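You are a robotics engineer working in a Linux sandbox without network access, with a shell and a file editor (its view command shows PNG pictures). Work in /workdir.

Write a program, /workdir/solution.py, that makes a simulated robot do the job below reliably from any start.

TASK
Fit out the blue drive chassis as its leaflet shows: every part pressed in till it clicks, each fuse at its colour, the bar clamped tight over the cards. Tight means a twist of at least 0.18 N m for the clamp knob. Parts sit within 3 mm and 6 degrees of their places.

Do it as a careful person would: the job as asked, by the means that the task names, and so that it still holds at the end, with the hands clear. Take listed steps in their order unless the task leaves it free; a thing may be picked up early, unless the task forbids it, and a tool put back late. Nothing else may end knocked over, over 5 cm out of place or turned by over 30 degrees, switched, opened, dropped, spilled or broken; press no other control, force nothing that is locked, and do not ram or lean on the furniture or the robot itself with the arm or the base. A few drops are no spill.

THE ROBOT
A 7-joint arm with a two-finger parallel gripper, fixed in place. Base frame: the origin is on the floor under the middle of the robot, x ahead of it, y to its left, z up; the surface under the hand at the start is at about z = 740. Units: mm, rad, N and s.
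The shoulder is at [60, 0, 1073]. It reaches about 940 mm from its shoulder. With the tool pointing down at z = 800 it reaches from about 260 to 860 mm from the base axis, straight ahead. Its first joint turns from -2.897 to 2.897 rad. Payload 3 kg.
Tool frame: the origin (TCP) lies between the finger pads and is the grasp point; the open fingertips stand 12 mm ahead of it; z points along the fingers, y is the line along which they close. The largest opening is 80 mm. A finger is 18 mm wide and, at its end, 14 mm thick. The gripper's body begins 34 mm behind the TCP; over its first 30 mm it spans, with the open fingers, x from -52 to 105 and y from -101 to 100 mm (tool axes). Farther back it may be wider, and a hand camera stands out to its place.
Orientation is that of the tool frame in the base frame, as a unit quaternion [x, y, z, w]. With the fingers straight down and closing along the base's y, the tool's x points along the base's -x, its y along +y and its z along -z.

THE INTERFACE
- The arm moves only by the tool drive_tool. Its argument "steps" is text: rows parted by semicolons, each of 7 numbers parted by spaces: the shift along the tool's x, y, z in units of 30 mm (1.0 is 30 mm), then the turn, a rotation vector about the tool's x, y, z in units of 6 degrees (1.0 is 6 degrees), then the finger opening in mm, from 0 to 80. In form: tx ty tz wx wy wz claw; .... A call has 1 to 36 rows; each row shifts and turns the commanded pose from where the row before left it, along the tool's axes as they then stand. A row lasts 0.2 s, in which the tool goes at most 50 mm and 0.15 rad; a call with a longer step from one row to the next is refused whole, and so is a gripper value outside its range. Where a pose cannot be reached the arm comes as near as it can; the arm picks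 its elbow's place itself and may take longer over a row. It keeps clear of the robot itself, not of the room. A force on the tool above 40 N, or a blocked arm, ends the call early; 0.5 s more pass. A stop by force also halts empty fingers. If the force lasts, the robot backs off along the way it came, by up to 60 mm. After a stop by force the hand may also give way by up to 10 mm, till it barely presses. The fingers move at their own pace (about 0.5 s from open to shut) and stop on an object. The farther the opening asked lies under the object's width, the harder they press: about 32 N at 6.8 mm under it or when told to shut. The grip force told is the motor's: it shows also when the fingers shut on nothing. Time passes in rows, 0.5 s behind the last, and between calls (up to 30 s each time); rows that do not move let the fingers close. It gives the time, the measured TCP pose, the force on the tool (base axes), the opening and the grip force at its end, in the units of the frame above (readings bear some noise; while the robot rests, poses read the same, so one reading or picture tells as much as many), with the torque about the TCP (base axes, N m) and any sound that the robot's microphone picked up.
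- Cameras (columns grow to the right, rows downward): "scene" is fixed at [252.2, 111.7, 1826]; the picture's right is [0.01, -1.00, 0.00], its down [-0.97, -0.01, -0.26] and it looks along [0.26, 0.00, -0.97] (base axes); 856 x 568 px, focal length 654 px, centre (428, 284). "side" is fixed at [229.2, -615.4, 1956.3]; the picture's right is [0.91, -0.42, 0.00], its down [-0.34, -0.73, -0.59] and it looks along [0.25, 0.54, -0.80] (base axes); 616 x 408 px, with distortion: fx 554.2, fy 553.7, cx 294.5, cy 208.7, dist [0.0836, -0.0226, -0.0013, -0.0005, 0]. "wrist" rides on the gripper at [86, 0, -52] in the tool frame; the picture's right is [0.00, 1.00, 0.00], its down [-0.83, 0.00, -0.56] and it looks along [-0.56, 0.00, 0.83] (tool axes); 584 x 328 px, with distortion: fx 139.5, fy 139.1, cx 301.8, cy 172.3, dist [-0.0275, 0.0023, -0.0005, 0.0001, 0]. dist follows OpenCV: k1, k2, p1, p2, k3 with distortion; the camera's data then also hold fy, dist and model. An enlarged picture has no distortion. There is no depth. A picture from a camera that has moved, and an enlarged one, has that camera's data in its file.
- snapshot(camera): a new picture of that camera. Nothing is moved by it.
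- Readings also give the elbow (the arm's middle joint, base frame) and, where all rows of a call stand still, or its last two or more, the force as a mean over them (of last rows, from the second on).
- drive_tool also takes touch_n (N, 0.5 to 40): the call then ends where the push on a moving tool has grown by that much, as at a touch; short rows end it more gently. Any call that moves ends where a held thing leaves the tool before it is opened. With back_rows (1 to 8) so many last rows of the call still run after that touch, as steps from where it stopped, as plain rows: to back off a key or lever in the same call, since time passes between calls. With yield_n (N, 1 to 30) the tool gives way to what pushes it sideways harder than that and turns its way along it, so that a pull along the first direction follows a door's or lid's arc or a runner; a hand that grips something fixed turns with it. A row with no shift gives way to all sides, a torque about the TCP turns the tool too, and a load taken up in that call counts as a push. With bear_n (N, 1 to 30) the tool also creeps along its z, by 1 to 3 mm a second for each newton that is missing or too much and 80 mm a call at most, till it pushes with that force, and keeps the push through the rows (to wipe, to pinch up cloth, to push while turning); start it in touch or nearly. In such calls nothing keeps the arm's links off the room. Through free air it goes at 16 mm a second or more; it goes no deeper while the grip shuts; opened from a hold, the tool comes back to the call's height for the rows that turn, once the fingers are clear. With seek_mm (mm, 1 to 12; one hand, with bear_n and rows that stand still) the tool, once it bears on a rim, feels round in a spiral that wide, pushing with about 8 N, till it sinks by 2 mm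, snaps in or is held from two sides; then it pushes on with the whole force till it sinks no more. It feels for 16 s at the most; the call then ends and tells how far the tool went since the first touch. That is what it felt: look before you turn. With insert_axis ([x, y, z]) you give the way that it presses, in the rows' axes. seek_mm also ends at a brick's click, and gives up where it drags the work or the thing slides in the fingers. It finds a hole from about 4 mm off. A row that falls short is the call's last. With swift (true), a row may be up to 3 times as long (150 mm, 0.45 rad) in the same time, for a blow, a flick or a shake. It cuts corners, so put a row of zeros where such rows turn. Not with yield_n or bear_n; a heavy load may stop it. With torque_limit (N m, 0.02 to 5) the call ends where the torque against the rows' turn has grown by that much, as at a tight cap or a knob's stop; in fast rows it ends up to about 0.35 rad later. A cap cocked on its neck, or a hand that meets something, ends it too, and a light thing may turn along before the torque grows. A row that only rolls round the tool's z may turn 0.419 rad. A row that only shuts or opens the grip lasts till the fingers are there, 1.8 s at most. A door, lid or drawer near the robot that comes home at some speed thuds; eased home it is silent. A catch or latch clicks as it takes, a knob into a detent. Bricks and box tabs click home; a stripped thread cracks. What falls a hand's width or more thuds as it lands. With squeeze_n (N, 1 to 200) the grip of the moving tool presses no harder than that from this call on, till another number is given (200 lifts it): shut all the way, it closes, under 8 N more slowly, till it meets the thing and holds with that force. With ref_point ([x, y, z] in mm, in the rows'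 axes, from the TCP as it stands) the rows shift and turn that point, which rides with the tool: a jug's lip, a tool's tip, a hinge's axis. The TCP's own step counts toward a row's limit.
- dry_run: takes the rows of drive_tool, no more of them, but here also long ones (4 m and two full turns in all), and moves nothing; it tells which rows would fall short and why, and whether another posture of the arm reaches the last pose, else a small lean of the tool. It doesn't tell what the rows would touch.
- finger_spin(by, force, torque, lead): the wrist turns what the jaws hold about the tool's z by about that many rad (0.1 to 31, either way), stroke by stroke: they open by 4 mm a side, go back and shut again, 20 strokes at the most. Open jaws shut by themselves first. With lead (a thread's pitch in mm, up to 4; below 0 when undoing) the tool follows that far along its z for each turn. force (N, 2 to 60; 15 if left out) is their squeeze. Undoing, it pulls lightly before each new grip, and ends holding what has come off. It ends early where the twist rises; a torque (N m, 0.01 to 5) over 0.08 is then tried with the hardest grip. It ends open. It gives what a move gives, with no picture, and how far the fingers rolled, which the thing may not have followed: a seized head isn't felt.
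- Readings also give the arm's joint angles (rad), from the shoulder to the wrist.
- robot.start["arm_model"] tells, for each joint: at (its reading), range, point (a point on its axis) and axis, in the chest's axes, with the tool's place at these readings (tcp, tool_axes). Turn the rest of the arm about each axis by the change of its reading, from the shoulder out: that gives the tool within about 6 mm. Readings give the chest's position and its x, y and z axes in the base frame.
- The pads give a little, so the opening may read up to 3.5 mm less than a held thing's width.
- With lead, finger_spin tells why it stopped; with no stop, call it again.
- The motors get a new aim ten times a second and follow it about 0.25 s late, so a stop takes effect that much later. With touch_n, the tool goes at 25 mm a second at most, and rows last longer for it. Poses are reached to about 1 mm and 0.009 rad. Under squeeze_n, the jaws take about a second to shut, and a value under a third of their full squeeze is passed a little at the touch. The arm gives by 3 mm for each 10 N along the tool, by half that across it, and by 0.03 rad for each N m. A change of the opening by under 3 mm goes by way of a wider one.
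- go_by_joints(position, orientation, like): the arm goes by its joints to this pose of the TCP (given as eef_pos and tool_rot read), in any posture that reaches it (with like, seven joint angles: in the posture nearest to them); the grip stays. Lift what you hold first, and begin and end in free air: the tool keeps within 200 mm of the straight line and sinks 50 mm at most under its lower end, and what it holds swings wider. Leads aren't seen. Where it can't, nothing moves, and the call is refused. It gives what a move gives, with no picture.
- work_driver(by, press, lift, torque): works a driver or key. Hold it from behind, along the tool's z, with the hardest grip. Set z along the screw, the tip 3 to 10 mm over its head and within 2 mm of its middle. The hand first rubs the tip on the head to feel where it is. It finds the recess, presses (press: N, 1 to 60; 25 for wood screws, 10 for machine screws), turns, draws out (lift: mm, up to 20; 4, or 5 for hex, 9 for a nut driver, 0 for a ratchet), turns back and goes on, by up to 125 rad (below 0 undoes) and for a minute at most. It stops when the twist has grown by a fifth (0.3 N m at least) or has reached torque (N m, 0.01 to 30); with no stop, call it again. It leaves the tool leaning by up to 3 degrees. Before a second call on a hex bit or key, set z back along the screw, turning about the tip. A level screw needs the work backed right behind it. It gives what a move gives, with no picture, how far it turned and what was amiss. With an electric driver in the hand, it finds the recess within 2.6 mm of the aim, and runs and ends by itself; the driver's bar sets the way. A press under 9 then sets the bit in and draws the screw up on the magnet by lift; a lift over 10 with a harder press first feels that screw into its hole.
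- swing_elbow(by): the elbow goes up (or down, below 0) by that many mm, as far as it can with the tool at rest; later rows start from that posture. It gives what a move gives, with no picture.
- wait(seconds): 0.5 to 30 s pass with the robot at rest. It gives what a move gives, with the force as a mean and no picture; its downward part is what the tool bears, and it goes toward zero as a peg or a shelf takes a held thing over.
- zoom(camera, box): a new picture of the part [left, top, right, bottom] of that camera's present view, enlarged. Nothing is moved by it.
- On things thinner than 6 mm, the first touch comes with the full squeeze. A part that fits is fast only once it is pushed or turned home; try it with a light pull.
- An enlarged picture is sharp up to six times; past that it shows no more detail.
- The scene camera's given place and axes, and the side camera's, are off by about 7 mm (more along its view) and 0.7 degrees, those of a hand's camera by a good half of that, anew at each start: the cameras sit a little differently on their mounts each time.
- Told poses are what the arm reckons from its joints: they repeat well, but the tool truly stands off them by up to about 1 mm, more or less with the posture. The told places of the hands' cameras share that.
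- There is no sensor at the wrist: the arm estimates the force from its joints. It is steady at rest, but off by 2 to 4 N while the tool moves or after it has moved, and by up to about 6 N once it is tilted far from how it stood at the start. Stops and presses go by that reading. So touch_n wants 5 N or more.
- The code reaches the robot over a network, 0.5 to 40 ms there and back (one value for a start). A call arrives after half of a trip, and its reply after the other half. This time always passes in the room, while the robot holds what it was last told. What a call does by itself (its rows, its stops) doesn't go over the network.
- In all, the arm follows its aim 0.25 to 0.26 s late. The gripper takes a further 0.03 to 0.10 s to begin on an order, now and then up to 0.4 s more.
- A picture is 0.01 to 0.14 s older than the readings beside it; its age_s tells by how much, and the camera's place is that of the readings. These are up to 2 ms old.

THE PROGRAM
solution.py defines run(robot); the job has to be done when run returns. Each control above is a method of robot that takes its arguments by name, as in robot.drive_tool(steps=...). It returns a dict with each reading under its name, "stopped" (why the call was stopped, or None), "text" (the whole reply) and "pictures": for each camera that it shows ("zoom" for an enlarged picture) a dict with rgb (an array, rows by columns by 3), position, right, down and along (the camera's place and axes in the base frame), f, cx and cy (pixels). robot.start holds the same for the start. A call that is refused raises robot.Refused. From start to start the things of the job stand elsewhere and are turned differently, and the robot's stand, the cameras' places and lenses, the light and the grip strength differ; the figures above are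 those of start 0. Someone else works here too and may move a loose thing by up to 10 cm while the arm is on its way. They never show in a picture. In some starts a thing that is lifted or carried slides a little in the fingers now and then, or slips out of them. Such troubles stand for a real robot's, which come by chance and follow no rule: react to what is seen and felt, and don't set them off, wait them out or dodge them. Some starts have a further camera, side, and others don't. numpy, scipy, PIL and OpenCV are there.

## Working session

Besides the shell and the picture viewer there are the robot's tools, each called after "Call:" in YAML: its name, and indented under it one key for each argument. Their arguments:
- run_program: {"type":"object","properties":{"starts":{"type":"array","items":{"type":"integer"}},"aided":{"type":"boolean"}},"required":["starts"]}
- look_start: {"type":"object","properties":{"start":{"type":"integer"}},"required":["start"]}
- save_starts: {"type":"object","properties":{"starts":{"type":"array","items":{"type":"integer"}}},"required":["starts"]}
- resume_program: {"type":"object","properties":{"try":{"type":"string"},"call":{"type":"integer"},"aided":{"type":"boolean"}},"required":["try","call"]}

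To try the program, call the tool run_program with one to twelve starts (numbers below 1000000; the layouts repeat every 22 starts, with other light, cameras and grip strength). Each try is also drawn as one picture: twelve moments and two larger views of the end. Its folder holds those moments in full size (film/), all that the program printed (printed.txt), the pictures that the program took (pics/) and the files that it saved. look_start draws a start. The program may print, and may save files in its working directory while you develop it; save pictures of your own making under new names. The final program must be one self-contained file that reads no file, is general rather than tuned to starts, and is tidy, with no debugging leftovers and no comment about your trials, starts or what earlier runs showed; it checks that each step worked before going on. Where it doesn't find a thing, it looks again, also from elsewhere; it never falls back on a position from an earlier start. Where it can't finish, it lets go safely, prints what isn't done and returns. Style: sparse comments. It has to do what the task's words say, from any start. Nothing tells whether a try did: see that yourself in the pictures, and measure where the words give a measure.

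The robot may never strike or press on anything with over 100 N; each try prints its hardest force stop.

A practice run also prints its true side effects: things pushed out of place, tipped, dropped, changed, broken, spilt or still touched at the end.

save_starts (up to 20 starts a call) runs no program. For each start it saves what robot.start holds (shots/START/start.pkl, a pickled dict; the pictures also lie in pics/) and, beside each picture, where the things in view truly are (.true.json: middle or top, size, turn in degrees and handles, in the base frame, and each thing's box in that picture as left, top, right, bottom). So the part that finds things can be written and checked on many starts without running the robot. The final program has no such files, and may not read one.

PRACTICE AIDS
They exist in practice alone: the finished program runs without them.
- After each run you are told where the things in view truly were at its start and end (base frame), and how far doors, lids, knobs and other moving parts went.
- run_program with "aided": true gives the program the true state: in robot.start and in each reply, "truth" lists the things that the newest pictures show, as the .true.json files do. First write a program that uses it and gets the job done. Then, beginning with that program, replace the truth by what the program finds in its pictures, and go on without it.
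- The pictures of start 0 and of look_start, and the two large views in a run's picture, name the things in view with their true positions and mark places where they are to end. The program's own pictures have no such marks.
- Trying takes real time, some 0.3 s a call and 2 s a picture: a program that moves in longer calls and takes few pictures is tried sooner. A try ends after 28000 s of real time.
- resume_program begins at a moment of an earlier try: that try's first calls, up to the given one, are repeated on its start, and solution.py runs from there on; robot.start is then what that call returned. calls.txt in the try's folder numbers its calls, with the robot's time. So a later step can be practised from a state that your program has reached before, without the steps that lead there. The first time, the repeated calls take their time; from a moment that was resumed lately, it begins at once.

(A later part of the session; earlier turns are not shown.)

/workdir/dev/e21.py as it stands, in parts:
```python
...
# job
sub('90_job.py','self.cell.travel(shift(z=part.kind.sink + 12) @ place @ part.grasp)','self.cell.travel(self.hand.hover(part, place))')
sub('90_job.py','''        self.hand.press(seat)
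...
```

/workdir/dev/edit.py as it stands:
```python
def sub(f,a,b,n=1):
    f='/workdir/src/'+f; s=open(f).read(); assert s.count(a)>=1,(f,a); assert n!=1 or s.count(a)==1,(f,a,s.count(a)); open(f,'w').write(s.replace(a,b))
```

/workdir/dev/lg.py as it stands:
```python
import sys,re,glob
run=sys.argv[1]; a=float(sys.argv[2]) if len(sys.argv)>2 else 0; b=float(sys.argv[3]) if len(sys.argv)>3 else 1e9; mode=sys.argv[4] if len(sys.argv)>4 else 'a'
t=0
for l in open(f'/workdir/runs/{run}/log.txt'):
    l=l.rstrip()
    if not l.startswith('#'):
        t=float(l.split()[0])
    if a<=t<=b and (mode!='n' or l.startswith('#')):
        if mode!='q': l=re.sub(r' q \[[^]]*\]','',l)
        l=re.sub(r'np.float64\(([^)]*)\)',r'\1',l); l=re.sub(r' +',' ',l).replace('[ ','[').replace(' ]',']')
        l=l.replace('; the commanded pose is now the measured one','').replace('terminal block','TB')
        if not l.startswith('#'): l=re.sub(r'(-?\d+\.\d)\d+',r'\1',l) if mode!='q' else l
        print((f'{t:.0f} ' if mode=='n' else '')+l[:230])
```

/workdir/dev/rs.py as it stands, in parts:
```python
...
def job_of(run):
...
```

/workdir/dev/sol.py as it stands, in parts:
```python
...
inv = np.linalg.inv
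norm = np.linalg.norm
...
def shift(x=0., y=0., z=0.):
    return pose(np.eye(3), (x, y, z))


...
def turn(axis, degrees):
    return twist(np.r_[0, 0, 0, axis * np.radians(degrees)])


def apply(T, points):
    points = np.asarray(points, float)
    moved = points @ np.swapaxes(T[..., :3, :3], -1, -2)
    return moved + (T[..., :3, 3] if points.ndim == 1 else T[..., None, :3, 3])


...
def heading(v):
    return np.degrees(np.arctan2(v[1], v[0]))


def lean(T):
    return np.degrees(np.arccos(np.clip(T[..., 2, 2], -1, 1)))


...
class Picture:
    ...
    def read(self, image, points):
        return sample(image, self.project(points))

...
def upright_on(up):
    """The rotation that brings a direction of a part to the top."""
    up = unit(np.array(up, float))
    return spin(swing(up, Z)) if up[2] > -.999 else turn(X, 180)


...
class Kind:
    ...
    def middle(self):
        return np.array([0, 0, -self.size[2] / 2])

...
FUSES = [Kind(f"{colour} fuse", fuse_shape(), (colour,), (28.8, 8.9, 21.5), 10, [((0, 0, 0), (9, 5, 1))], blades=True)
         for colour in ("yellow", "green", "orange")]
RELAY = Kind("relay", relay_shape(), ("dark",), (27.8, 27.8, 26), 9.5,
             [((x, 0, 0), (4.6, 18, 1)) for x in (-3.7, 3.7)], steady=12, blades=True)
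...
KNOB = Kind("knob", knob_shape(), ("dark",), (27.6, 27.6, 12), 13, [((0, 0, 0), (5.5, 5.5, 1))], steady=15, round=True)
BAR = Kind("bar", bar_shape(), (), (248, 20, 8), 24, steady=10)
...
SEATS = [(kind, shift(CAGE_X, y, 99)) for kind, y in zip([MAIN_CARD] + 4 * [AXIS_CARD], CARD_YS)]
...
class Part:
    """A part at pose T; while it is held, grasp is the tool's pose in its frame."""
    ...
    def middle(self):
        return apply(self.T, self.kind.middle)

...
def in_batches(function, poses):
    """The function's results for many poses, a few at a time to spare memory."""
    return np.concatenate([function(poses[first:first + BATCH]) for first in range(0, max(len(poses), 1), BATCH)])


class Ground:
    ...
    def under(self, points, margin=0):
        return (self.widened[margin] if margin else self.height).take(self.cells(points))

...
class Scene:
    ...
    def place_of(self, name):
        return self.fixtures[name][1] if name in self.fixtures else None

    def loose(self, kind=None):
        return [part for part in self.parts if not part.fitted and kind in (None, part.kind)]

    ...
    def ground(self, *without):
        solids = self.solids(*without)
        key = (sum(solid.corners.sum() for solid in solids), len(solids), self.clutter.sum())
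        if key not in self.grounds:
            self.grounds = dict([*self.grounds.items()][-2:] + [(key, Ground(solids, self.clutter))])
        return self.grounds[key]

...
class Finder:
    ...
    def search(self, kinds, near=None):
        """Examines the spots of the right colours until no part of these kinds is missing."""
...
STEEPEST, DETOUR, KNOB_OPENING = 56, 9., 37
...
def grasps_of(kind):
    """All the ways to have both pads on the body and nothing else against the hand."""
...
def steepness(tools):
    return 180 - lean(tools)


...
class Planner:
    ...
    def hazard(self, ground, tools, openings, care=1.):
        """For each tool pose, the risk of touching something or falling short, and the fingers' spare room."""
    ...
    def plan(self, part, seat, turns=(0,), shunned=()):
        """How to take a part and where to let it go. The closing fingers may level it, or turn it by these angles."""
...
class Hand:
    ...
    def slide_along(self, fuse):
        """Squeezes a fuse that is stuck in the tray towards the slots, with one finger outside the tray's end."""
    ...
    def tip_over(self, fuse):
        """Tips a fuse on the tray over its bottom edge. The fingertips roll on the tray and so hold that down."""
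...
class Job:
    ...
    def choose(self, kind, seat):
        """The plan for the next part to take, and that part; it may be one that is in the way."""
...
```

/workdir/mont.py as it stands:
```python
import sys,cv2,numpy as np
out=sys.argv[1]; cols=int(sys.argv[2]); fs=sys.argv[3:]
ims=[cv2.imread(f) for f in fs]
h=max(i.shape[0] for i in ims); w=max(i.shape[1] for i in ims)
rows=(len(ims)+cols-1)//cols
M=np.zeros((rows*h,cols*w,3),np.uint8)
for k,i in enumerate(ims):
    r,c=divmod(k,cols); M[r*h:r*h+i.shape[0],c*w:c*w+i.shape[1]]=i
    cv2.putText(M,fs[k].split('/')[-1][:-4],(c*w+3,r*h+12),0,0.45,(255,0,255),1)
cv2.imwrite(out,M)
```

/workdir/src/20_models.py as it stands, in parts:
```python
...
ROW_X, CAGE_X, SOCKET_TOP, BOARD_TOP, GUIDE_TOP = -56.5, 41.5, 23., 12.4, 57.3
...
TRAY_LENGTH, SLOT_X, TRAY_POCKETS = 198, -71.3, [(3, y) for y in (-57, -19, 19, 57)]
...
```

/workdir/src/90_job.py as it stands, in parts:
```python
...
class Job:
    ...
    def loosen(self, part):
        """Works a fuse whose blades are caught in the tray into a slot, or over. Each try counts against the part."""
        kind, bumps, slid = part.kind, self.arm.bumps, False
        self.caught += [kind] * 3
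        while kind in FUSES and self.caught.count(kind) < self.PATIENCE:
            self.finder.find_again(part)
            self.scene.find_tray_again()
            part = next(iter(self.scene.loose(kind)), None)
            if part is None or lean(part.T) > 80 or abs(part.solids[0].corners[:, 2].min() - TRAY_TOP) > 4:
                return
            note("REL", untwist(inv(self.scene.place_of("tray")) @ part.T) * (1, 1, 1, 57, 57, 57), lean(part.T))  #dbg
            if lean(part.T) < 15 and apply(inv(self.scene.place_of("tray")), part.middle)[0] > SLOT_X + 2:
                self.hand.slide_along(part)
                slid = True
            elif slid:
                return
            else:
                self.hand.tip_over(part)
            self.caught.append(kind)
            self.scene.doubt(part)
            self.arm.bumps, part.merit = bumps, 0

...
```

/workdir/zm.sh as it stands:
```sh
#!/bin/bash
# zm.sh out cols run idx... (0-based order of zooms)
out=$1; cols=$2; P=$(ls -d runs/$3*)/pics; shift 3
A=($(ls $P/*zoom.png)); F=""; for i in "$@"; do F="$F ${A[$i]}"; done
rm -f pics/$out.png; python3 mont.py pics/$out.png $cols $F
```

```bash
cd /workdir; cat dev/edit.py dev/rs.py build.sh; python3 - <<'E'
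import sys; sys.path.insert(0,'dev')
from edit import sub
sub('90_job.py','''        kind, bumps, slid = part.kind, self.arm.bumps, False
''','''        kind, bumps, worked = part.kind, self.arm.bumps, False
''')
sub('90_job.py','''            if lean(part.T) < 15 and apply(inv(self.scene.place_of("tray")), part.middle)[0] > SLOT_X + 2:
                self.hand.slide_along(part)
                slid = True
            elif slid:
                return
            else:
                self.hand.tip_over(part)
''','''            past = apply(inv(self.scene.place_of("tray")), part.middle)[0] - SLOT_X
            if worked and lean(part.T) < 4 and abs(past) < 2.5:
                return
            if lean(part.T) < 20 and past > 2.5:
                self.hand.slide_along(part)
            else:
                self.hand.tip_over(part)
            worked = True
''')
E
python3 dev/lg.py 037_start68 470 640 n | cut -c1-220 | head -80
```

```text
def sub(f,a,b,n=1):
    f='/workdir/src/'+f; s=open(f).read(); assert s.count(a)>=1,(f,a); assert n!=1 or s.count(a)==1,(f,a,s.count(a)); open(f,'w').write(s.replace(a,b))
from off import *
K={k.name:k for k in CLICKING+[BAR,KNOB]}
S={'chassis':CHASSIS,'wall':WALL,'leaflet':LEAFLET,'other leaflet':LEAFLET,'tray':TRAY,'rack':RACK,'rests':RESTS,'plates':PLATES}
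def job_of(run):
    d='/workdir/runs/'+run; n=int(run.split('start')[1])
    st,P=load_run(d)
    class R: start=pickle.load(open(f'/workdir/shots/{n if n<40 else n%22}/start.pkl','rb'))
    job=Job(R); job.arm.set_frame(st['frame'],st['lens']); sc=job.scene
    sc.clutter=cv2.resize(st['clutter'],Ground.SIZE[::-1],interpolation=cv2.INTER_NEAREST)
    sc.fixtures={k:(S[k],T) for k,T in st['fix'].items()}
    sc.parts=[Part(K[n],T,m) for n,T,m in st['parts']]
    return job,st,P
def show(g):
    im=np.clip(g.height*2.5,0,255).astype(np.uint8)[::-1,::-1]
    cv2.imwrite('/workdir/pics/a.png',cv2.applyColorMap(im,cv2.COLORMAP_TURBO))
#!/bin/bash
cd /workdir
if [ "$1" = dev ]; then cat src/[0-9]*.py $2 > solution.py; else cat src/[0-9]*.py | grep -v '#dbg$' > solution.py; fi
cat src/[0-9]*.py > dev/sol.py
python3 -c "import solution" && wc -l solution.py
473 # pushed to 3.47 False
475 # sought to -0.43 True
478 # DONE green fuse 79.95
478 # plan orange fuse [-99.04 -218.24 27.64] cost 0.03 home True tilt 4.35 opening 20.9 [0.61 0. -3.78]
488 # sight 74 orange fuse [-0.09 0.9 -0.01 0. 0.11 0.23] 77 0.91
494 # in hand 75 orange fuse [0. 0.05 -0.07 -0.05 0.02 0.] merit 0.68 moved 0.11
494 # tray 0.22 0.56
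494 # deliver -0.43 True [-56.5 71. 45.4] 0.0 4.9
502 # TROUBLE the orange fuse slipped out of the fingers
509 # confirm orange fuse [-56.16 70.65 43.77] -0.22
509 # examine [-56.16 70.65 43.77] [('orange fuse', 0.08, 0.23)] [76, 78, 77]
519 # spots orange [[-20, 53, 20], [-35, 62, 25], [-20, 71, 18], [-5, 62, 15]]
519 # examine [-20.16 52.65 19.8] [('orange fuse', 0.73, 0.21)] [76, 78, 77]
519 # found orange fuse [-24.33 58.66 16.65] up [0.03 1. 0.06] yaw -39.0 merit 0.73
519 # plan relay [15.77 -381.54 21.81] cost 0.29 home True tilt 1.0 opening 39.8 [-0. 0. 0.]
528 # sight 83 relay [0.83 -1.54 0.17 0.5 0.51 0.25] 130 0.95
534 # in hand 84 relay [0.18 -0.07 0.08 -0.02 -0.37 -0.02] merit 0.65 moved 0.25
534 # deliver 0.0 True [-56.5 33. 49.] 0.0 0.29
541 # in hand 85 relay [0.07 -0.17 -0.04 0.01 -1.37 -0.06] merit 0.68 moved 0.87
541 # chassis [-0.42 -0.5 -0.01 0.08 -0.05 0.] 0.8
549 # pushed to 3.04 False
554 # sought to -0.86 True
557 # DONE relay 91.63
557 # plan relay [220.69 -320.4 22.19] cost 11.64 home True tilt 25.68 opening 39.8 [12.32 0. -5.51]
563 # sight 86 relay [0.73 0.91 -0.21 -0.41 0.5 0.06] 138 0.94
569 # in hand 87 relay [-0.05 0.16 -0.7 -0.16 1.76 0.09] merit 0.78 moved 1.34
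569 # deliver 7.1 True [-56.5 -12. 49.] 0.0 26.63
575 # in hand 88 relay [0.08 -0.04 -0. -0.03 0.35 -0.] merit 0.74 moved 0.3
575 # chassis [-0.73 -0.32 -0.01 0.03 -0.08 0.08] 0.74
578 # pushed to 1.7 False
582 # sought to 0.08 True
584 # DONE relay 92.82
584 # plan TB [-226.45 -303.2 18.76] cost 0.16 home True tilt 0.74 opening 25.0 [-0. 0. 0.6]
591 # sight 89 TB [0.06 -0.37 -0.04 -0.23 -0.08 -0.11] 134 0.92
596 # in hand 90 TB [-0.03 -0.03 -0.26 -0.11 -0.34 -0.04] merit 0.87 moved 0.39
596 # deliver 0.06 True [-56.5 -48. 42.] 0.0 0.26
599 # in hand 91 TB [0.03 -0.02 -0.21 -0.14 1.06 -0.01] merit 0.92 moved 0.73
599 # chassis [-0.43 -0.6 0.24 0.05 0. 0.03] 0.79
603 # pushed to 7.32 False
609 # pressed -0.02 True
610 # DONE TB 95.98
610 # plan TB [109.54 -248.98 18.63] cost 0.28 home True tilt 5.59 opening 25.0 [-0.17 0. -7.41]
616 # sight 92 TB [-0.08 -1.21 0. 0.49 -0.08 0.38] 134 0.87
622 # in hand 93 TB [0.08 -0.06 0.12 0.06 0.25 -0.06] merit 0.87 moved 0.26
622 # deliver 0.0 True [-56.5 -102. 42.] 0.0 5.14
626 # in hand 94 TB [0.14 0. -0.06 0.01 0.2 -0.01] merit 0.96 moved 0.23
626 # chassis [-1.1 -0.53 0.21 0.04 -0.03 -0.02] 0.74
633 # pushed to 6.95 False
638 # pressed -0.07 True
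639 # DONE TB 97.72
639 # plan TB [-32.36 -169.94 18.75] cost 13.71 home True tilt 15.0 opening 25.05 [-14.32 0. 5.4]
```

```bash
cd /workdir; ./build.sh dev; cat > dev/t68.py <<'E'
from rs import *
import time
job,st,P=job_of('037_start68'); sc=job.scene
for p in sc.parts: print(p.kind.name,p.middle.round(1),p.T[2,:3].round(2),round(heading(p.T[:3,0])))
for i,(k,T) in enumerate(SEATS):
    for p in sc.parts:
        if p.kind is k and norm((p.T-T)[:3,3])<2: p.fitted=True
part=sc.loose(FUSES[2])[0]
sc.parts=[p for p in sc.parts if p.kind not in (BAR,KNOB,RELAY)]
g=sc.ground(part)
for turns in [(0,),(-45,),(-30,),(-20,),(-10,),(10,),(20,),(30,),(45,)]:
    nudged=shift(*part.middle) @ turn(Z,turns[0]) @ shift(*-part.middle) @ part.T
    gr=grasps_of(part.kind)
    gr=gr[gr.poses[:, :3, 2] @ nudged[2, :3] < -np.cos(np.radians(STEEPEST))]
    n0=len(gr.poses)
    gr=gr[g.under(apply(nudged @ gr.poses, 12 * Z)) < apply(nudged @ gr.poses, 12 * Z)[:, 2]]
    tools=nudged@gr.poses
    widths=in_batches(partial(spans,part),tools) if turns[0] else gr.widths
    risks,room=job.planner.hazard(g,tools,widths+3)
    print(turns,n0,len(tools),(room>=0).sum(),np.isfinite(risks).sum(), np.unique(gr.widths[room>=0]))
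    t=time.time(); pl=job.planner.plan(part,SEATS[7][1],turns); print('   ',pl and (pl.cost,pl.home,steepness(pl.pick)),time.time()-t)
E
cd dev; python3 t68.py; cd ..; ls runs/037_start68 runs/037_start68/pics | head -30
```

```text
2568 solution.py
axis card [41.5 32.  89.8] [0. 0. 1.] 0
axis card [41.5  0.  89.8] [0. 0. 1.] 0
main card [41.5 64.  89.8] [0. 0. 1.] 0
axis card [ 41.5 -32.   89.8] [0. 0. 1.] 0
axis card [ 41.5 -64.   89.8] [0. 0. 1.] 0
bar [ 41.5   0.  104.4] [0. 0. 1.] 90
yellow fuse [-56.5 125.   34.6] [0. 0. 1.] 0
terminal block [-56.5 -75.   32.6] [0. 0. 1.] 0
terminal block [-56.5 -48.   32.6] [0. 0. 1.] 0
terminal block [ -56.5 -102.    32.6] [0. 0. 1.] 0
relay [-56.5 -12.   36. ] [0. 0. 1.] 0
knob [ 41.5 112.2 119.3] [0. 0. 1.] 0
knob [  41.5 -112.2  119.3] [0. 0. 1.] 0
relay [-56.5  33.   36. ] [0. 0. 1.] 0
green fuse [-56.5  98.   34.6] [0. 0. 1.] 0
orange fuse [-24.3  58.7  16.7] [0.03 1.   0.06] -39
terminal block [ 239.9 -258.    18.5] [ 0. -0.  1.] 43
(0,) 14176 4896 0 0 []
    None 0.27935242652893066
(-45,) 14176 4896 108 1 [28.8]
    None 0.33907055854797363
(-30,) 14176 4896 0 0 []
    None 0.16265225410461426
(-20,) 14176 4896 0 0 []
    None 0.16449332237243652
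(-10,) 14176 4896 0 0 []
    None 0.15671491622924805
(10,) 14176 4896 0 0 []
    None 0.1591815948486328
(20,) 14176 4896 0 0 []
    None 0.14291977882385254
(30,) 14176 4884 0 0 []
    None 0.18161392211914062
(45,) 14176 4896 0 0 []
    None 0.15666604042053223
runs/037_start68:
calls.txt
film
film.png
log.txt
pics
printed.txt
solution.py
state.pkl

runs/037_start68/pics:
000_scene.json
000_scene.png
000_side.json
000_side.png
000_wrist.json
000_wrist.png
002_zoom.json
002_zoom.png
005_zoom.json
005_zoom.png
007_zoom.json
007_zoom.png
011_zoom.json
011_zoom.png
014_zoom.json
014_zoom.png
018_zoom.json
018_zoom.png
020_zoom.json
```

```bash
cd /workdir; ./zm.sh a 3 037_start68 76 77 78
```

```text
(no output)
```

View /workdir/pics/a.png

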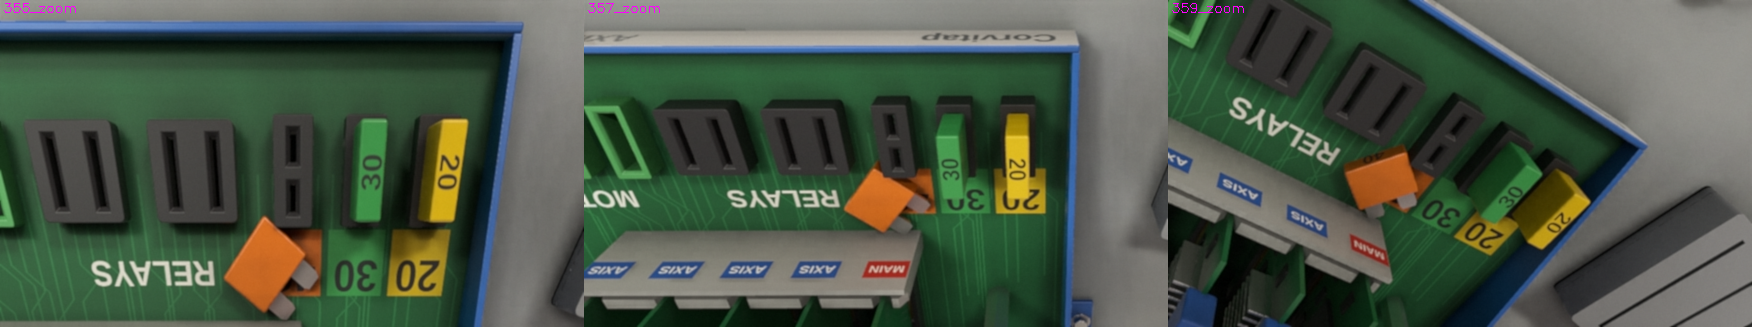

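```bash
cd /workdir; for d in runs/*; do if [ -f $d/log.txt ] && grep -q "^# frame" $d/log.txt; then echo "== $d $(grep -c '' $d/calls.txt) $(grep -E 'Not fitted|fitted out|Stopped' $d/printed.txt | head -2 | tr '\n' ' ')"; grep "^At " $d/printed.txt | head -8; fi; done
```

```text
== runs/016_start9 351 The chassis is fitted out. 
== runs/018_start1 725 The chassis is fitted out. 
== runs/018_start9 776 The chassis is fitted out. 
At 1118 s the arm fell short of a place.
== runs/019_start27 1154 The chassis is fitted out. 
At 361 s the axis card slipped out of the fingers.
At 1114 s the terminal block did not go in.
At 1228 s the terminal block did not go in.
== runs/019_start34 947 The chassis is fitted out. 
At 387 s the yellow fuse slipped out of the fingers.
At 528 s the green fuse slipped out of the fingers.
At 843 s the arm was stopped in row 10: the force on the tool passed its limit at 40 N (the readings are from after the stop); the commanded pose is now the measured one.
At 850 s the arm was stopped in row 31: the force on the tool passed its limit at 40 N (the readings are from after the stop); the commanded pose is now the measured one.
At 858 s the arm was stopped in row 31: the force on the tool passed its limit at 40 N (the readings are from after the stop); the commanded pose is now the measured one.
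At 866 s the arm was stopped in row 31: the force on the tool passed its limit at 40 N (the readings are from after the stop); the commanded pose is now the measured one.
At 874 s the arm was stopped in row 31: the force on the tool passed its limit at 40 N (the readings are from after the stop); the commanded pose is now the measured one.
At 882 s the arm was stopped in row 32: the force on the tool passed its limit at 44 N (the readings are from after the stop); the commanded pose is now the measured one.
== runs/019_start42 1389 The chassis is fitted out. 
At 506 s the orange fuse slipped out of the fingers.
At 672 s the fingers did not get hold of the relay.
At 692 s the fingers did not get hold of the relay.
At 714 s the fingers did not get hold of the relay.
At 738 s the relay did not sit in the fingers as expected.
At 917 s the arm was stopped at the end of its reach.
At 936 s the arm was stopped at the end of its reach.
At 986 s the terminal block slipped out of the fingers.
== runs/021_start22 914 The chassis is fitted out. 
At 1148 s the knob is no longer where it was.
== runs/021_start25 1408 Not fitted: orange fuse, knob. 
At 728 s the orange fuse is no longer where it was.
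== runs/021_start26 880 The chassis is fitted out. 
At 479 s the orange fuse did not sit in the fingers as expected.
== runs/022_start35 772 Not fitted: terminal block. 
At 396 s the arm was stopped at the end of its reach.
At 467 s the arm was stopped at the end of its reach.
At 508 s the orange fuse slipped out of the fingers.
At 737 s the fingers did not get hold of the terminal block.
At 753 s the terminal block is no longer where it was.
== runs/022_start36 1860 Not fitted: relay, terminal block, bar, knob, knob. 
At 438 s the green fuse slipped out of the fingers.
At 552 s the orange fuse slipped out of the fingers.
At 586 s the orange fuse did not sit in the fingers as expected.
At 700 s the relay slipped out of the fingers.
At 772 s the relay is no longer where it was.
At 992 s the arm was stopped in row 2: the force on the tool passed its limit at 45 N (the readings are from after the stop); the commanded pose is now the measured one.
At 1045 s the arm was stopped in row 3: the force on the tool passed its limit at 40 N (the readings are from after the stop); the commanded pose is now the measured one.
At 1098 s the arm was stopped in row 3: the force on the tool passed its limit at 40 N (the readings are from after the stop); the commanded pose is now the measured one.
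== runs/022_start47 893 The chassis is fitted out. 
At 805 s the terminal block did not sit in the fingers as expected.
At 1150 s the knob did not sit in the fingers as expected.
== runs/024_start57 889 The chassis is fitted out. 
At 619 s the fingers did not get hold of the terminal block.
== runs/024_start58 1214 The chassis is fitted out. 
At 394 s the green fuse did not sit in the fingers as expected.
At 548 s the orange fuse slipped out of the fingers.
At 862 s the fingers did not get hold of the terminal block.
At 884 s the fingers did not get hold of the terminal block.
At 964 s the bar slipped out of the fingers.
== runs/024_start60 953 The chassis is fitted out. 
At 1206 s the knob is no longer where it was.
== runs/024_start61 896 Stopped: the arm keeps meeting something that it has not seen. Not fitted: orange fuse, relay, terminal block, terminal block, terminal block, terminal block, bar, knob, knob. 
At 395 s the fingers did not get hold of the green fuse.
At 494 s the orange fuse is no longer where it was.
At 529 s the orange fuse would not come free.
At 562 s the orange fuse would not come free.
At 586 s the orange fuse slipped out of the fingers.
At 770 s the fingers did not get hold of the relay.
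At 797 s the fingers did not get hold of the relay.
At 822 s the fingers did not get hold of the relay.
== runs/037_start68 714 Not fitted: orange fuse, terminal block. 
At 502 s the orange fuse slipped out of the fingers.
At 695 s the terminal block did not sit in the fingers as expected.
== runs/037_start73 510 Stopped: the arm keeps meeting something that it has not seen. Not fitted: green fuse, orange fuse, relay, relay, terminal block, terminal block, terminal block, terminal block, bar, knob, knob. 
At 374 s the yellow fuse slipped out of the fingers.
At 407 s the fingers did not get hold of the yellow fuse.
At 432 s the fingers did not get hold of the yellow fuse.
At 460 s the yellow fuse did not sit in the fingers as expected.
At 728 s the green fuse did not come free.
== runs/037_start84 876 The chassis is fitted out. 
At 703 s there was no free way to a place.
== runs/037_start85 1257 The chassis is fitted out. 
At 594 s the orange fuse did not sit in the fingers as expected.
At 662 s the relay did not sit in the fingers as expected.
At 720 s the relay slipped out of the fingers.
At 840 s the terminal block is no longer where it was.
At 883 s the terminal block did not sit in the fingers as expected.
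```

```bash
cd /workdir; python3 dev/lg.py 037_start68 493 503 a | cut -c1-330; python3 dev/lg.py 037_start68 639 900 n | cut -c1-200 | head -70
```

```text
493.5 [-98.6 -217.3 56.7] tilt [0.0 4.3] yaw -179.8 err [-0.0 0.0 0.1] F [-1.1, -1.1, -0.7] Tz -0.1 w 8.2 36.0
# in hand 75 orange fuse [0. 0.05 -0.07 -0.05 0.02 0.] merit 0.68 moved 0.11
# tray 0.22 0.56
# deliver -0.43 True [-56.5 71. 45.4] 0.0 4.9
501.8 [-57.2 70.6 67.5] tilt [-0.2 -4.9] yaw -0.1 err [0.3 -0.3 3.5] F [-1.1, 0.9, -0.4] Tz -0.0 w 0.0 26.9 stopped in row 33: the held thing left the tool
# TROUBLE the orange fuse slipped out of the fingers
502.6 [-57.4 70.9 86.8] tilt [-0.3 -4.9] yaw -0.2 err [-0.2 0.3 -0.7] F [-0.3, 1.5, -0.2] Tz -0.0 w 0.0 26.1
639 # DONE TB 97.72
639 # plan TB [-32.36 -169.94 18.75] cost 13.71 home True tilt 15.0 opening 25.05 [-14.32 0. 5.4]
648 # sight 95 TB [-0.36 -1.48 0.04 0.34 -0.15 0.28] 116 0.89
653 # in hand 96 TB [0.16 0.47 0.53 -0.07 -0.3 -0.03] merit 0.7 moved 0.76
653 # deliver 1.05 True [-56.5 -75. 42.] 0.0 14.68
660 # in hand 97 TB [-0. -0.05 -0.15 -0.07 -0.11 0.04] merit 0.72 moved 0.22
660 # chassis [-0.8 -0.35 0.13 0.1 -0.09 0.01] 0.73
667 # pushed to 7.16 False
672 # pressed -0.31 True
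673 # DONE TB 99.57
673 # plan TB [231.16 -262.76 18.7] cost 33.41 home False tilt 40.02 opening 38.66 [-15.92 0. 3.35]
681 # sight 98 TB [-0.86 -1.35 -0.14 -0.36 0.28 0.65] 228 0.84
688 # in hand 99 TB [1.11 0.01 1.36 0.02 0.09 -0.01] merit 0.3 moved 1.81
695 # TROUBLE the TB did not sit in the fingers as expected
707 # examine [230.54 -264.76 18.67] [('TB', 1.13, 0.56)] [101, 100, 102]
707 # found TB [239.86 -258.03 18.52] up [0. -0. 1.] yaw 43.39 merit 1.13
707 # plan bar [-167.49 -33.51 15.66] cost 1.59 home True tilt 1.23 opening 32 [-0. 0. 3.]
716 # sight 103 bar [0.14 -0.25 0.07 0. 0.07 0.04] 148 0.77
722 # deliver 0.0 True [41.5 0. 108.4] 0.0 0.15
725 # chassis [0.82 -0.37 -0.05 -0.01 0.02 0.02] 0.61
733 # pushed to 0.54 False
735 # seen 106 bar [0.01 -0.44 -0.43 -0.06 0.08 -0.47] 0.53
735 # DONE bar 108.86
735 # plan knob [-174.91 134.76 10.12] cost 0.03 home True tilt 5.08 opening 39.6 [-0.28 0.2 -2.02]
744 # sight 107 knob [-0.67 -0.76 0.16 -0.11 -0.28 -0.02] 82 0.84
750 # in hand 108 knob [0.13 -0.12 0.17 -0.18 -0.44 0.02] merit 0.75 moved 0.34
750 # deliver -0.12 True [41.5 112.2 125.3] 0.0 4.63
754 # in hand 109 knob [0.12 0.03 -0.05 -0.14 0.01 0.01] merit 0.79 moved 0.16
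754 # chassis [-0.06 -0.27 -0.25 -0.01 0.02 -0.01] 0.52
758 # pushed to 4.89 False
760 # seen 110 knob [0.13 -0.91 5.61 -0.04 -0.22 -0.01] 0.78
760 # stroke plan 0 156 108 1.08
775 # stroke [26.5, 26.5, 26.5] [0.07, 0.33, 0.02] None
788 # stroke [28.5, 28.5, 28.5] [0.07, 0.23, -0.11] None
801 # stroke [26.5, 26.5, 26.5] [0.05, 0.07, -0.06] None
814 # stroke [28.5, 28.5, 28.5] [-0.1, 0.18, -0.12] None
826 # stroke [26.5, 26.5, 26.5] [0.14, -0.2, -0.12] None
839 # stroke [28.5, 28.5, 28.5] [0.04, -0.06, -0.05] None
851 # stroke [26.8, 26.8, 26.8] [0.06, 0.06, -0.08] None
864 # stroke [28.5, 28.5, 28.5] [-0.14, 0.09, -0.14] None
877 # stroke [26.5, 26.5, 26.5] [-0.12, 0.04, -0.23] None
889 # stroke [28.5, 28.5, 28.5] [-0.05, -0.14, 0.0] None
```

```bash
cd /workdir; for r in 019_start27 019_start34 019_start42 022_start35 022_start36 024_start58 024_start61 037_start68 037_start73 037_start85; do echo "== $r"; python3 - $r <<'E'
import sys,re
L=open(f'/workdir/runs/{sys.argv[1]}/log.txt').read().split('\n')
for i,l in enumerate(L):
    if 'TROUBLE' in l and 'slipped' in l:
        j=i
        while L[j].startswith('#'): j-=1
        k=j
        while 'sight' not in L[k]: k-=1
        while L[k].startswith('#'): k+=1
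        while ' 0.0 q' in L[k] or ' 0.1 q' in L[k] or ' 0.2 q' in L[k] or L[k].startswith('#'): k+=1
        name=re.search('the (.*) slipped',l).group(1)
        f=next((x for x in L[i:] if x.startswith('# found '+name)),'none')
        print('  ',name,'gripped',L[k].split(' tilt')[0],'lost',re.sub(' +',' ',L[j].split(' tilt')[0]),'|',re.sub(' +',' ',f)[8:110])
E
done
```

```text
== 019_start27
   axis card gripped 346.9 [-61.53 296.72  87.38] lost 360.9 [ 42.46 -33.16 113.89] | axis card [ 43.31 -33.08 96.37] up [-0.04 0.01 1. ] yaw 0.39 merit 0.57
== 019_start34
   yellow fuse gripped 381.7 [-267.98 -244.91   15.32] lost 386.9 [-196.05 -236.18 77.28] | yellow fuse [-271.13 -222.47 4.86] up [ 0.01 1. -0.01] yaw 46.19 merit 0.79
   green fuse gripped 519.3 [-199.16 -298.67   16.16] lost 527.8 [-266.01 -231.28 36.8 ] | green fuse [-277.61 -224.57 5.26] up [0. 1. 0.03] yaw 64.94 merit 0.63
== 019_start42
   orange fuse gripped 501.5 [-235.47 -149.15   16.18] lost 506.2 [-141.6 -222.45 77.68] | orange fuse [-186.25 -156.86 4.83] up [0.02 1. 0.03] yaw 29.04 merit 0.68
   terminal block gripped 978.8 [-235.38 -188.35   16.5 ] lost 986.1 [-239.64 -201.33 46.51] | terminal block [-287.41 -146.14 8.28] up [-0.02 -0.01 -1. ] yaw 102.11 merit 0.7
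   knob gripped 1500.4 [ 38.58 115.71 121.3 ] lost 1502.1 [ 41.43 117.23 151.69] | knob [ 40.49 111.77 115.7 ] up [ 0. -0. 1.] yaw -7.08 merit 0.83
   knob gripped 1525.6 [ 40.38 107.61 122.1 ] lost 1527.3 [ 43.83 108.63 152.19] | knob [ 41.05 111.82 115.82] up [ 0. -0. 1.] yaw 28.57 merit 0.83
   knob gripped 1548.5 [ 42.88 107.71 122.39] lost 1550.2 [ 44.53 109.03 151.19] | knob [ 40.61 111.67 115.97] up [-0. -0.02 1. ] yaw 29.72 merit 0.86
   knob gripped 1575.9 [ 36.68 109.71 122.4 ] lost 1577.5 [ 39.03 108.23 152.5 ] | knob [ 41.04 111.83 115.93] up [ 0. -0. 1.] yaw 29.42 merit 0.83
   knob gripped 1660.9 [ 36.98 109.81 121.5 ] lost 1662.6 [ 38.33 111.33 151. ] | knob [ 40.72 111.7 115.86] up [-0. -0.01 1. ] yaw -5.13 merit 0.85
   knob gripped 1720.9 [ 36.88 111.41 122.  ] lost 1722.6 [ 37.13 114.53 150.3 ] | knob [ 40.97 111.72 116.23] up [ 0. -0. 1.] yaw -4.71 merit 0.84
   knob gripped 1824.8 [ 32.88 111.52 122.61] lost 1826.5 [ 33.53 111.63 151.61] | knob [ 40.54 111.62 115.92] up [ 0. -0. 1.] yaw 30.28 merit 0.84
   knob gripped 1846.5 [ 33.79 116.42 122.8 ] lost 1848.2 [ 35.53 117.53 150.6 ] | knob [ 40.68 111.61 116.01] up [-0.01 -0.01 1. ] yaw 30.51 merit 0.85
   knob gripped 2113.7 [  38.2  -112.79  121.84] lost 2115.4 [ 39.94 -112.47 150.14] | knob [ 40.72 -112.55 116.66] up [0.01 0. 1. ] yaw -2.51 merit 0.81
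== 022_start35
   orange fuse gripped 503.0 [ -22.13 -320.47   36.17] lost 507.7 [ -28.25 -254.44 118.83] | orange fuse [ -25.91 -318.61 28.56] up [ 0.01 -0.01 1. ] yaw 0.49 merit 0.97
== 022_start36
   green fuse gripped 432.4 [-185.5  -398.46   14.96] lost 437.8 [-188.72 -43.36 76.87] | green fuse [-203.87 -84.71 4.74] up [-0.01 1. 0.07] yaw -93.58 merit 0.82
   orange fuse gripped 543.9 [-222.42 -172.24   13.28] lost 551.7 [-194.83 280.13 56.53] | orange fuse [-225.17 264.27 4.26] up [0.02 1. 0.02] yaw -1.13 merit 0.82
   relay gripped 698.2 [-215.13 -268.03   33.7 ] lost 699.6 [-215.11 -267.6 56.2 ] | relay [-214.89 -267.59 22.88] up [-0.01 0.01 1. ] yaw -162.82 merit 0.94
   terminal block gripped 1640.1 [-239.54 -266.57   20.92] lost 1647.2 [ -81.49 -122.53 81.28] | terminal block [-243.05 -260.17 18.97] up [ 0. -0. 1.] yaw 0.24 merit 1.16
== 024_start58
   orange fuse gripped 545.4 [ -26.65 -290.81   37.72] lost 548.1 [ -26.94 -291.09 59.22] | orange fuse [ -27.13 -291.56 22.26] up [ 0.01 1. -0. ] yaw -4.2 merit 0.8
   bar gripped 959.8 [-170.22  -33.91   23.61] lost 964.5 [-155.26 -30.04 140. ] | bar [-188.28 -34.97 12.66] up [ 0.04 -0.01 1. ] yaw 76.44 merit 0.57
== 024_start61
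   orange fuse gripped 580.8 [-122.44 -217.4    40.44] lost 585.9 [-68.81 32.95 83.54] | 
== 037_start68
   orange fuse gripped 491.2 [ -98.11 -217.45   35.05] lost 501.8 [-57.27 70.62 67.52] | orange fuse [-24.33 58.66 16.65] up [0.03 1. 0.06] yaw -39.0 merit 0.73
== 037_start73
   yellow fuse gripped 366.5 [ -97.87 -265.31   34.13] lost 374.2 [-57.04 125.1 61.59] | yellow fuse [-8.59 91.38 17.17] up [-0.01 1. 0.02] yaw 134.14 merit 0.74
== 037_start85
   relay gripped 710.4 [ 164.86 -277.39   33.01] lost 720.4 [-249.29 -238.99 59.21] | relay [-179.39 -297.91 12.95] up [ 1. -0. 0.01] yaw 140.64 merit 0.77
```

```bash
cd /workdir; cat > dev/t_cov.py <<'E'
from rs import *
import time,sys
job,st,P=job_of('037_start68'); sc=job.scene
rng=np.random.default_rng(int(sys.argv[1])); N=int(sys.argv[2])
def sample(i):
    kind=SEATS[i][0]
    sc.parts=[Part(k,T,1,True) for k,T in SEATS[:i]]
    g=sc.ground()
    for _ in range(5000):
        ups={'f':[Y],'r':[Y,X,-Z,Z],'t':[Y,Y,-Z,Z],'k':[Z,-Z]}['f' if kind in FUSES else kind.name[0]]
        T=turn(Z,rng.uniform(0,360))@upright_on(ups[rng.integers(len(ups))])@shift(*-kind.middle)
        c=SEATS[i][1][:2,3]+rng.normal(0,35,2)
        T=shift(*c,BOARD_TOP-apply(T,kind.shape.corners)[:,2].min())@T
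        pts=apply(T,kind.skin)
        if abs(c[0])<95 and abs(c[1])<147 and (g.under(pts)<pts[:,2]+.3).all():
            return Part(kind,T,.9)
res=[]
for n in range(N):
    i=[5,6,7,7,8,9,10,11,12,13,15,16][n%12]
    part=sample(i)
    if part is None: continue
    sc.parts.append(part); t=time.time()
    best=job.choose(*SEATS[i])
    how=best and (round(best[0].cost),best[0].home,round(float(steepness(best[0].pick))))
    if not best and hasattr(job.planner,'drag'):
        d=job.planner.drag(part,SEATS[i][1]); how=d is not None and ('drag',(d[-1]-d[0])[:2,3].round(),round(float(steepness(d[0]))))
    res.append(bool(how))
    print(i,part.kind.name,part.middle.round(),part.T[2,:3].round(),round(heading(part.T[:3,0]) if abs(part.T[2,0])<.5 else heading(part.T[:3,1])),how,round(time.time()-t,1),flush=True)
print(np.mean(res))
E
cd dev; (timeout 560 python3 t_cov.py 1 48 > /tmp/c1.txt &) ; timeout 560 python3 t_cov.py 2 48 > /tmp/c2.txt; sleep 5; cat /tmp/c1.txt /tmp/c2.txt | sort -n
```

```text
0.8333333333333334
0.875
5 yellow fuse [  8. 117.  17.] [0. 1. 0.] 179 None 0.7
5 yellow fuse [ -8. 128.  17.] [0. 1. 0.] 126 (52, False, 15) 0.6
5 yellow fuse [-14. 115.  17.] [0. 1. 0.] 54 (45, False, 25) 1.5
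5 yellow fuse [-19.  99.  17.] [0. 1. 0.] 164 (43, False, 20) 0.1
5 yellow fuse [-21. 109.  17.] [0. 1. 0.] -34 (32, False, 30) 0.7
5 yellow fuse [-21. 120.  17.] [0. 1. 0.] -124 (52, False, 15) 0.5
5 yellow fuse [-22. 114.  17.] [0. 1. 0.] -123 (46, False, 20) 1.3
5 yellow fuse [-8. 97. 17.] [0. 1. 0.] 162 (43, False, 20) 0.2
6 green fuse [ -8. 101.  17.] [0. 1. 0.] -42 (43, False, 20) 0.1
6 green fuse [-10. 115.  17.] [0. 1. 0.] 159 (44, False, 20) 0.6
6 green fuse [-13. 101.  17.] [0. 1. 0.] -10 (42, False, 15) 0.1
6 green fuse [-13. 101.  17.] [0. 1. 0.] 29 (44, False, 20) 0.9
6 green fuse [-18.  72.  17.] [0. 1. 0.] 91 (40, False, 20) 0.2
6 green fuse [-20.  97.  17.] [0. 1. 0.] -23 (43, False, 20) 0.1
6 green fuse [-4. 98. 17.] [0. 1. 0.] -179 (35, False, 25) 1.1
6 green fuse [-4. 98. 17.] [0. 1. 0.] 39 (40, False, 20) 0.2
7 orange fuse [  1. 128.  17.] [0. 1. 0.] 151 (66, False, 15) 0.6
7 orange fuse [ 2. 98. 17.] [0. 1. 0.] -8 (53, False, 20) 0.6
7 orange fuse [-10. 111.  17.] [0. 1. 0.] 24 (48, False, 20) 0.7
7 orange fuse [-14.  85.  17.] [0. 1. 0.] -29 (43, False, 20) 0.2
7 orange fuse [-14. 105.  17.] [0. 1. 0.] 10 (43, False, 20) 0.6
7 orange fuse [-15.  76.  17.] [0. 1. 0.] 85 (42, False, 20) 0.2
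7 orange fuse [-16. 111.  17.] [0. 1. 0.] 40 (49, False, 20) 1.1
7 orange fuse [-18.  36.  17.] [0. 1. 0.] 2 (43, False, 20) 0.2
7 orange fuse [-20.  41.  17.] [0. 1. 0.] -4 (43, False, 20) 0.2
7 orange fuse [-20.  87.  17.] [0. 1. 0.] -16 (42, False, 20) 0.2
7 orange fuse [-21.  92.  17.] [0. 1. 0.] -50 (35, False, 25) 0.6
7 orange fuse [-21. 116.  17.] [0. 1. 0.] -65 None 0.5
7 orange fuse [-25.  28.  17.] [0. 1. 0.] -175 (43, False, 20) 0.2
7 orange fuse [-27.  39.  17.] [0. 1. 0.] -76 (46, False, 25) 0.1
7 orange fuse [-27.  86.  17.] [0. 1. 0.] -136 (48, False, 20) 0.8
7 orange fuse [-28.  54.  17.] [0. 1. 0.] -45 (53, False, 20) 0.6
8 relay [ -3. 100.  26.] [1. 0. 0.] 52 (15, False, 35) 0.7
8 relay [ -9. 121.  26.] [1. 0. 0.] -163 (40, False, 20) 0.4
8 relay [-14. 100.  35.] [0. 0. 1.] -155 (19, False, 40) 0.5
8 relay [-15.  93.  26.] [1. 0. 0.] 26 (45, False, 30) 0.5
8 relay [-18. -16.  26.] [1. 0. 0.] 178 (43, False, 35) 0.9
8 relay [-20.  34.  26.] [1. 0. 0.] -180 (43, False, 20) 0.4
8 relay [-21.  10.  25.] [ 0.  0. -1.] -20 (44, False, 35) 1.2
8 relay [-21.  23.  35.] [0. 0. 1.] 12 (5, True, 5) 0.6
9 relay [  11. -120.   25.] [ 0.  0. -1.] 103 (57, False, 50) 3.6
9 relay [ -2. -89.  35.] [0. 0. 1.] 76 (16, False, 45) 0.8
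9 relay [-17.  80.  35.] [0. 0. 1.] 71 (12, False, 15) 0.9
9 relay [-21. -33.  35.] [0. 0. 1.] 99 (13, False, 10) 1.2
9 relay [-22. -25.  25.] [ 0.  0. -1.] 0 (44, False, 40) 0.5
9 relay [-24.  14.  35.] [0. 0. 1.] 94 (12, False, 15) 0.8
9 relay [-25. -29.  25.] [ 0.  0. -1.] -24 (45, False, 40) 0.4
9 relay [-27.   3.  35.] [0. 0. 1.] -169 (5, True, 10) 0.4
10 terminal block [   8. -101.   19.] [0. 1. 0.] 31 (44, False, 20) 0.2
10 terminal block [-19. -59.  31.] [0. 0. 1.] -139 (11, True, 20) 0.9
10 terminal block [-19. -85.  19.] [0. 1. 0.] -148 (42, False, 25) 0.2
10 terminal block [-20. -14.  22.] [ 0.  0. -1.] 17 (55, False, 35) 2.0
10 terminal block [-21. -34.  22.] [ 0.  0. -1.] -15 (52, False, 30) 1.8
10 terminal block [-21. -34.  22.] [ 0.  0. -1.] 7 (53, False, 35) 2.6
10 terminal block [-21. -43.  22.] [ 0.  0. -1.] -166 (54, False, 30) 2.1
10 terminal block [-26. -69.  31.] [0. 0. 1.] -91 (13, False, 20) 0.8
11 terminal block [  1. -97.  19.] [0. 1. 0.] -51 (27, False, 30) 0.2
11 terminal block [ -16. -102.   31.] [0. 0. 1.] -164 (3, True, 10) 0.7
11 terminal block [ -18. -121.   22.] [ 0.  0. -1.] -75 (56, False, 50) 2.3
11 terminal block [-15. -63.  31.] [0. 0. 1.] 68 (40, False, 45) 0.3
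11 terminal block [-15. -96.  31.] [0. 0. 1.] 149 (14, False, 25) 0.9
11 terminal block [-18. -55.  19.] [0. 1. 0.] 95 (40, False, 20) 0.2
11 terminal block [-18. -92.  31.] [0. 0. 1.] 49 (4, True, 10) 0.8
11 terminal block [-20. -20.  19.] [0. 1. 0.] 179 (40, False, 20) 0.2
12 terminal block [  -3. -107.   19.] [0. 1. 0.] 56 (43, False, 20) 0.4
12 terminal block [  -7. -105.   19.] [0. 1. 0.] -97 (30, False, 35) 0.2
12 terminal block [  -8. -127.   19.] [0. 1. 0.] 47 None 1.1
12 terminal block [ -13. -122.   22.] [ 0.  0. -1.] 42 (57, False, 35) 2.4
12 terminal block [ -15. -114.   31.] [0. 0. 1.] -109 (7, True, 10) 0.8
12 terminal block [-18. -21.  31.] [0. 0. 1.] 124 (20, False, 20) 2.2
12 terminal block [-18. -83.  22.] [ 0.  0. -1.] 62 (52, False, 35) 2.3
12 terminal block [-22. -30.  22.] [ 0.  0. -1.] 56 (66, False, 20) 2.2
13 terminal block [   3. -118.   22.] [ 0.  0. -1.] -22 (50, False, 35) 2.8
13 terminal block [  -3. -104.   19.] [0. 1. 0.] 116 (41, False, 25) 0.2
13 terminal block [  -6. -108.   31.] [0. 0. 1.] -84 (9, True, 15) 0.7
13 terminal block [  -8. -127.   19.] [0. 1. 0.] 39 None 0.8
13 terminal block [  19. -130.   22.] [ 0.  0. -1.] 48 None 2.2
13 terminal block [ -12. -126.   31.] [0. 0. 1.] 178 (6, True, 10) 0.4
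13 terminal block [-15. -94.  31.] [0. 0. 1.] -117 (13, False, 35) 0.6
13 terminal block [-18. -89.  31.] [0. 0. 1.] 92 (8, True, 20) 0.5
15 knob [  9. 106.  23.] [0. 0. 1.] 50 (33, False, 30) 0.4
15 knob [ -3. 126.  18.] [ 0.  0. -1.] -49 (71, False, 25) 1.8
15 knob [ 66. 111.  18.] [ 0.  0. -1.] 166 None 1.0
15 knob [ 72. 113.  23.] [0. 0. 1.] -48 None 1.8
15 knob [ 73. 132.  18.] [ 0.  0. -1.] 118 None 1.3
15 knob [ 75. 129.  18.] [ 0.  0. -1.] -30 None 0.9
15 knob [ 78. 127.  23.] [0. 0. 1.] -146 None 1.3
15 knob [-15. 118.  18.] [ 0.  0. -1.] -85 None 1.6
16 knob [  -2. -117.   18.] [ 0.  0. -1.] -7 (64, False, 30) 2.3
16 knob [  -7. -105.   23.] [0. 0. 1.] 67 (11, True, 25) 0.5
16 knob [  12. -130.   18.] [ 0.  0. -1.] 89 None 1.8
16 knob [  17. -125.   23.] [0. 0. 1.] 133 None 3.5
16 knob [  67. -123.   23.] [0. 0. 1.] 161 None 2.8
16 knob [ -10. -120.   23.] [0. 0. 1.] 153 (23, False, 30) 0.4
16 knob [ -13. -116.   18.] [ 0.  0. -1.] -22 (61, False, 30) 2.2
16 knob [ -24. -111.   18.] [ 0.  0. -1.] 63 (59, False, 10) 1.9
```

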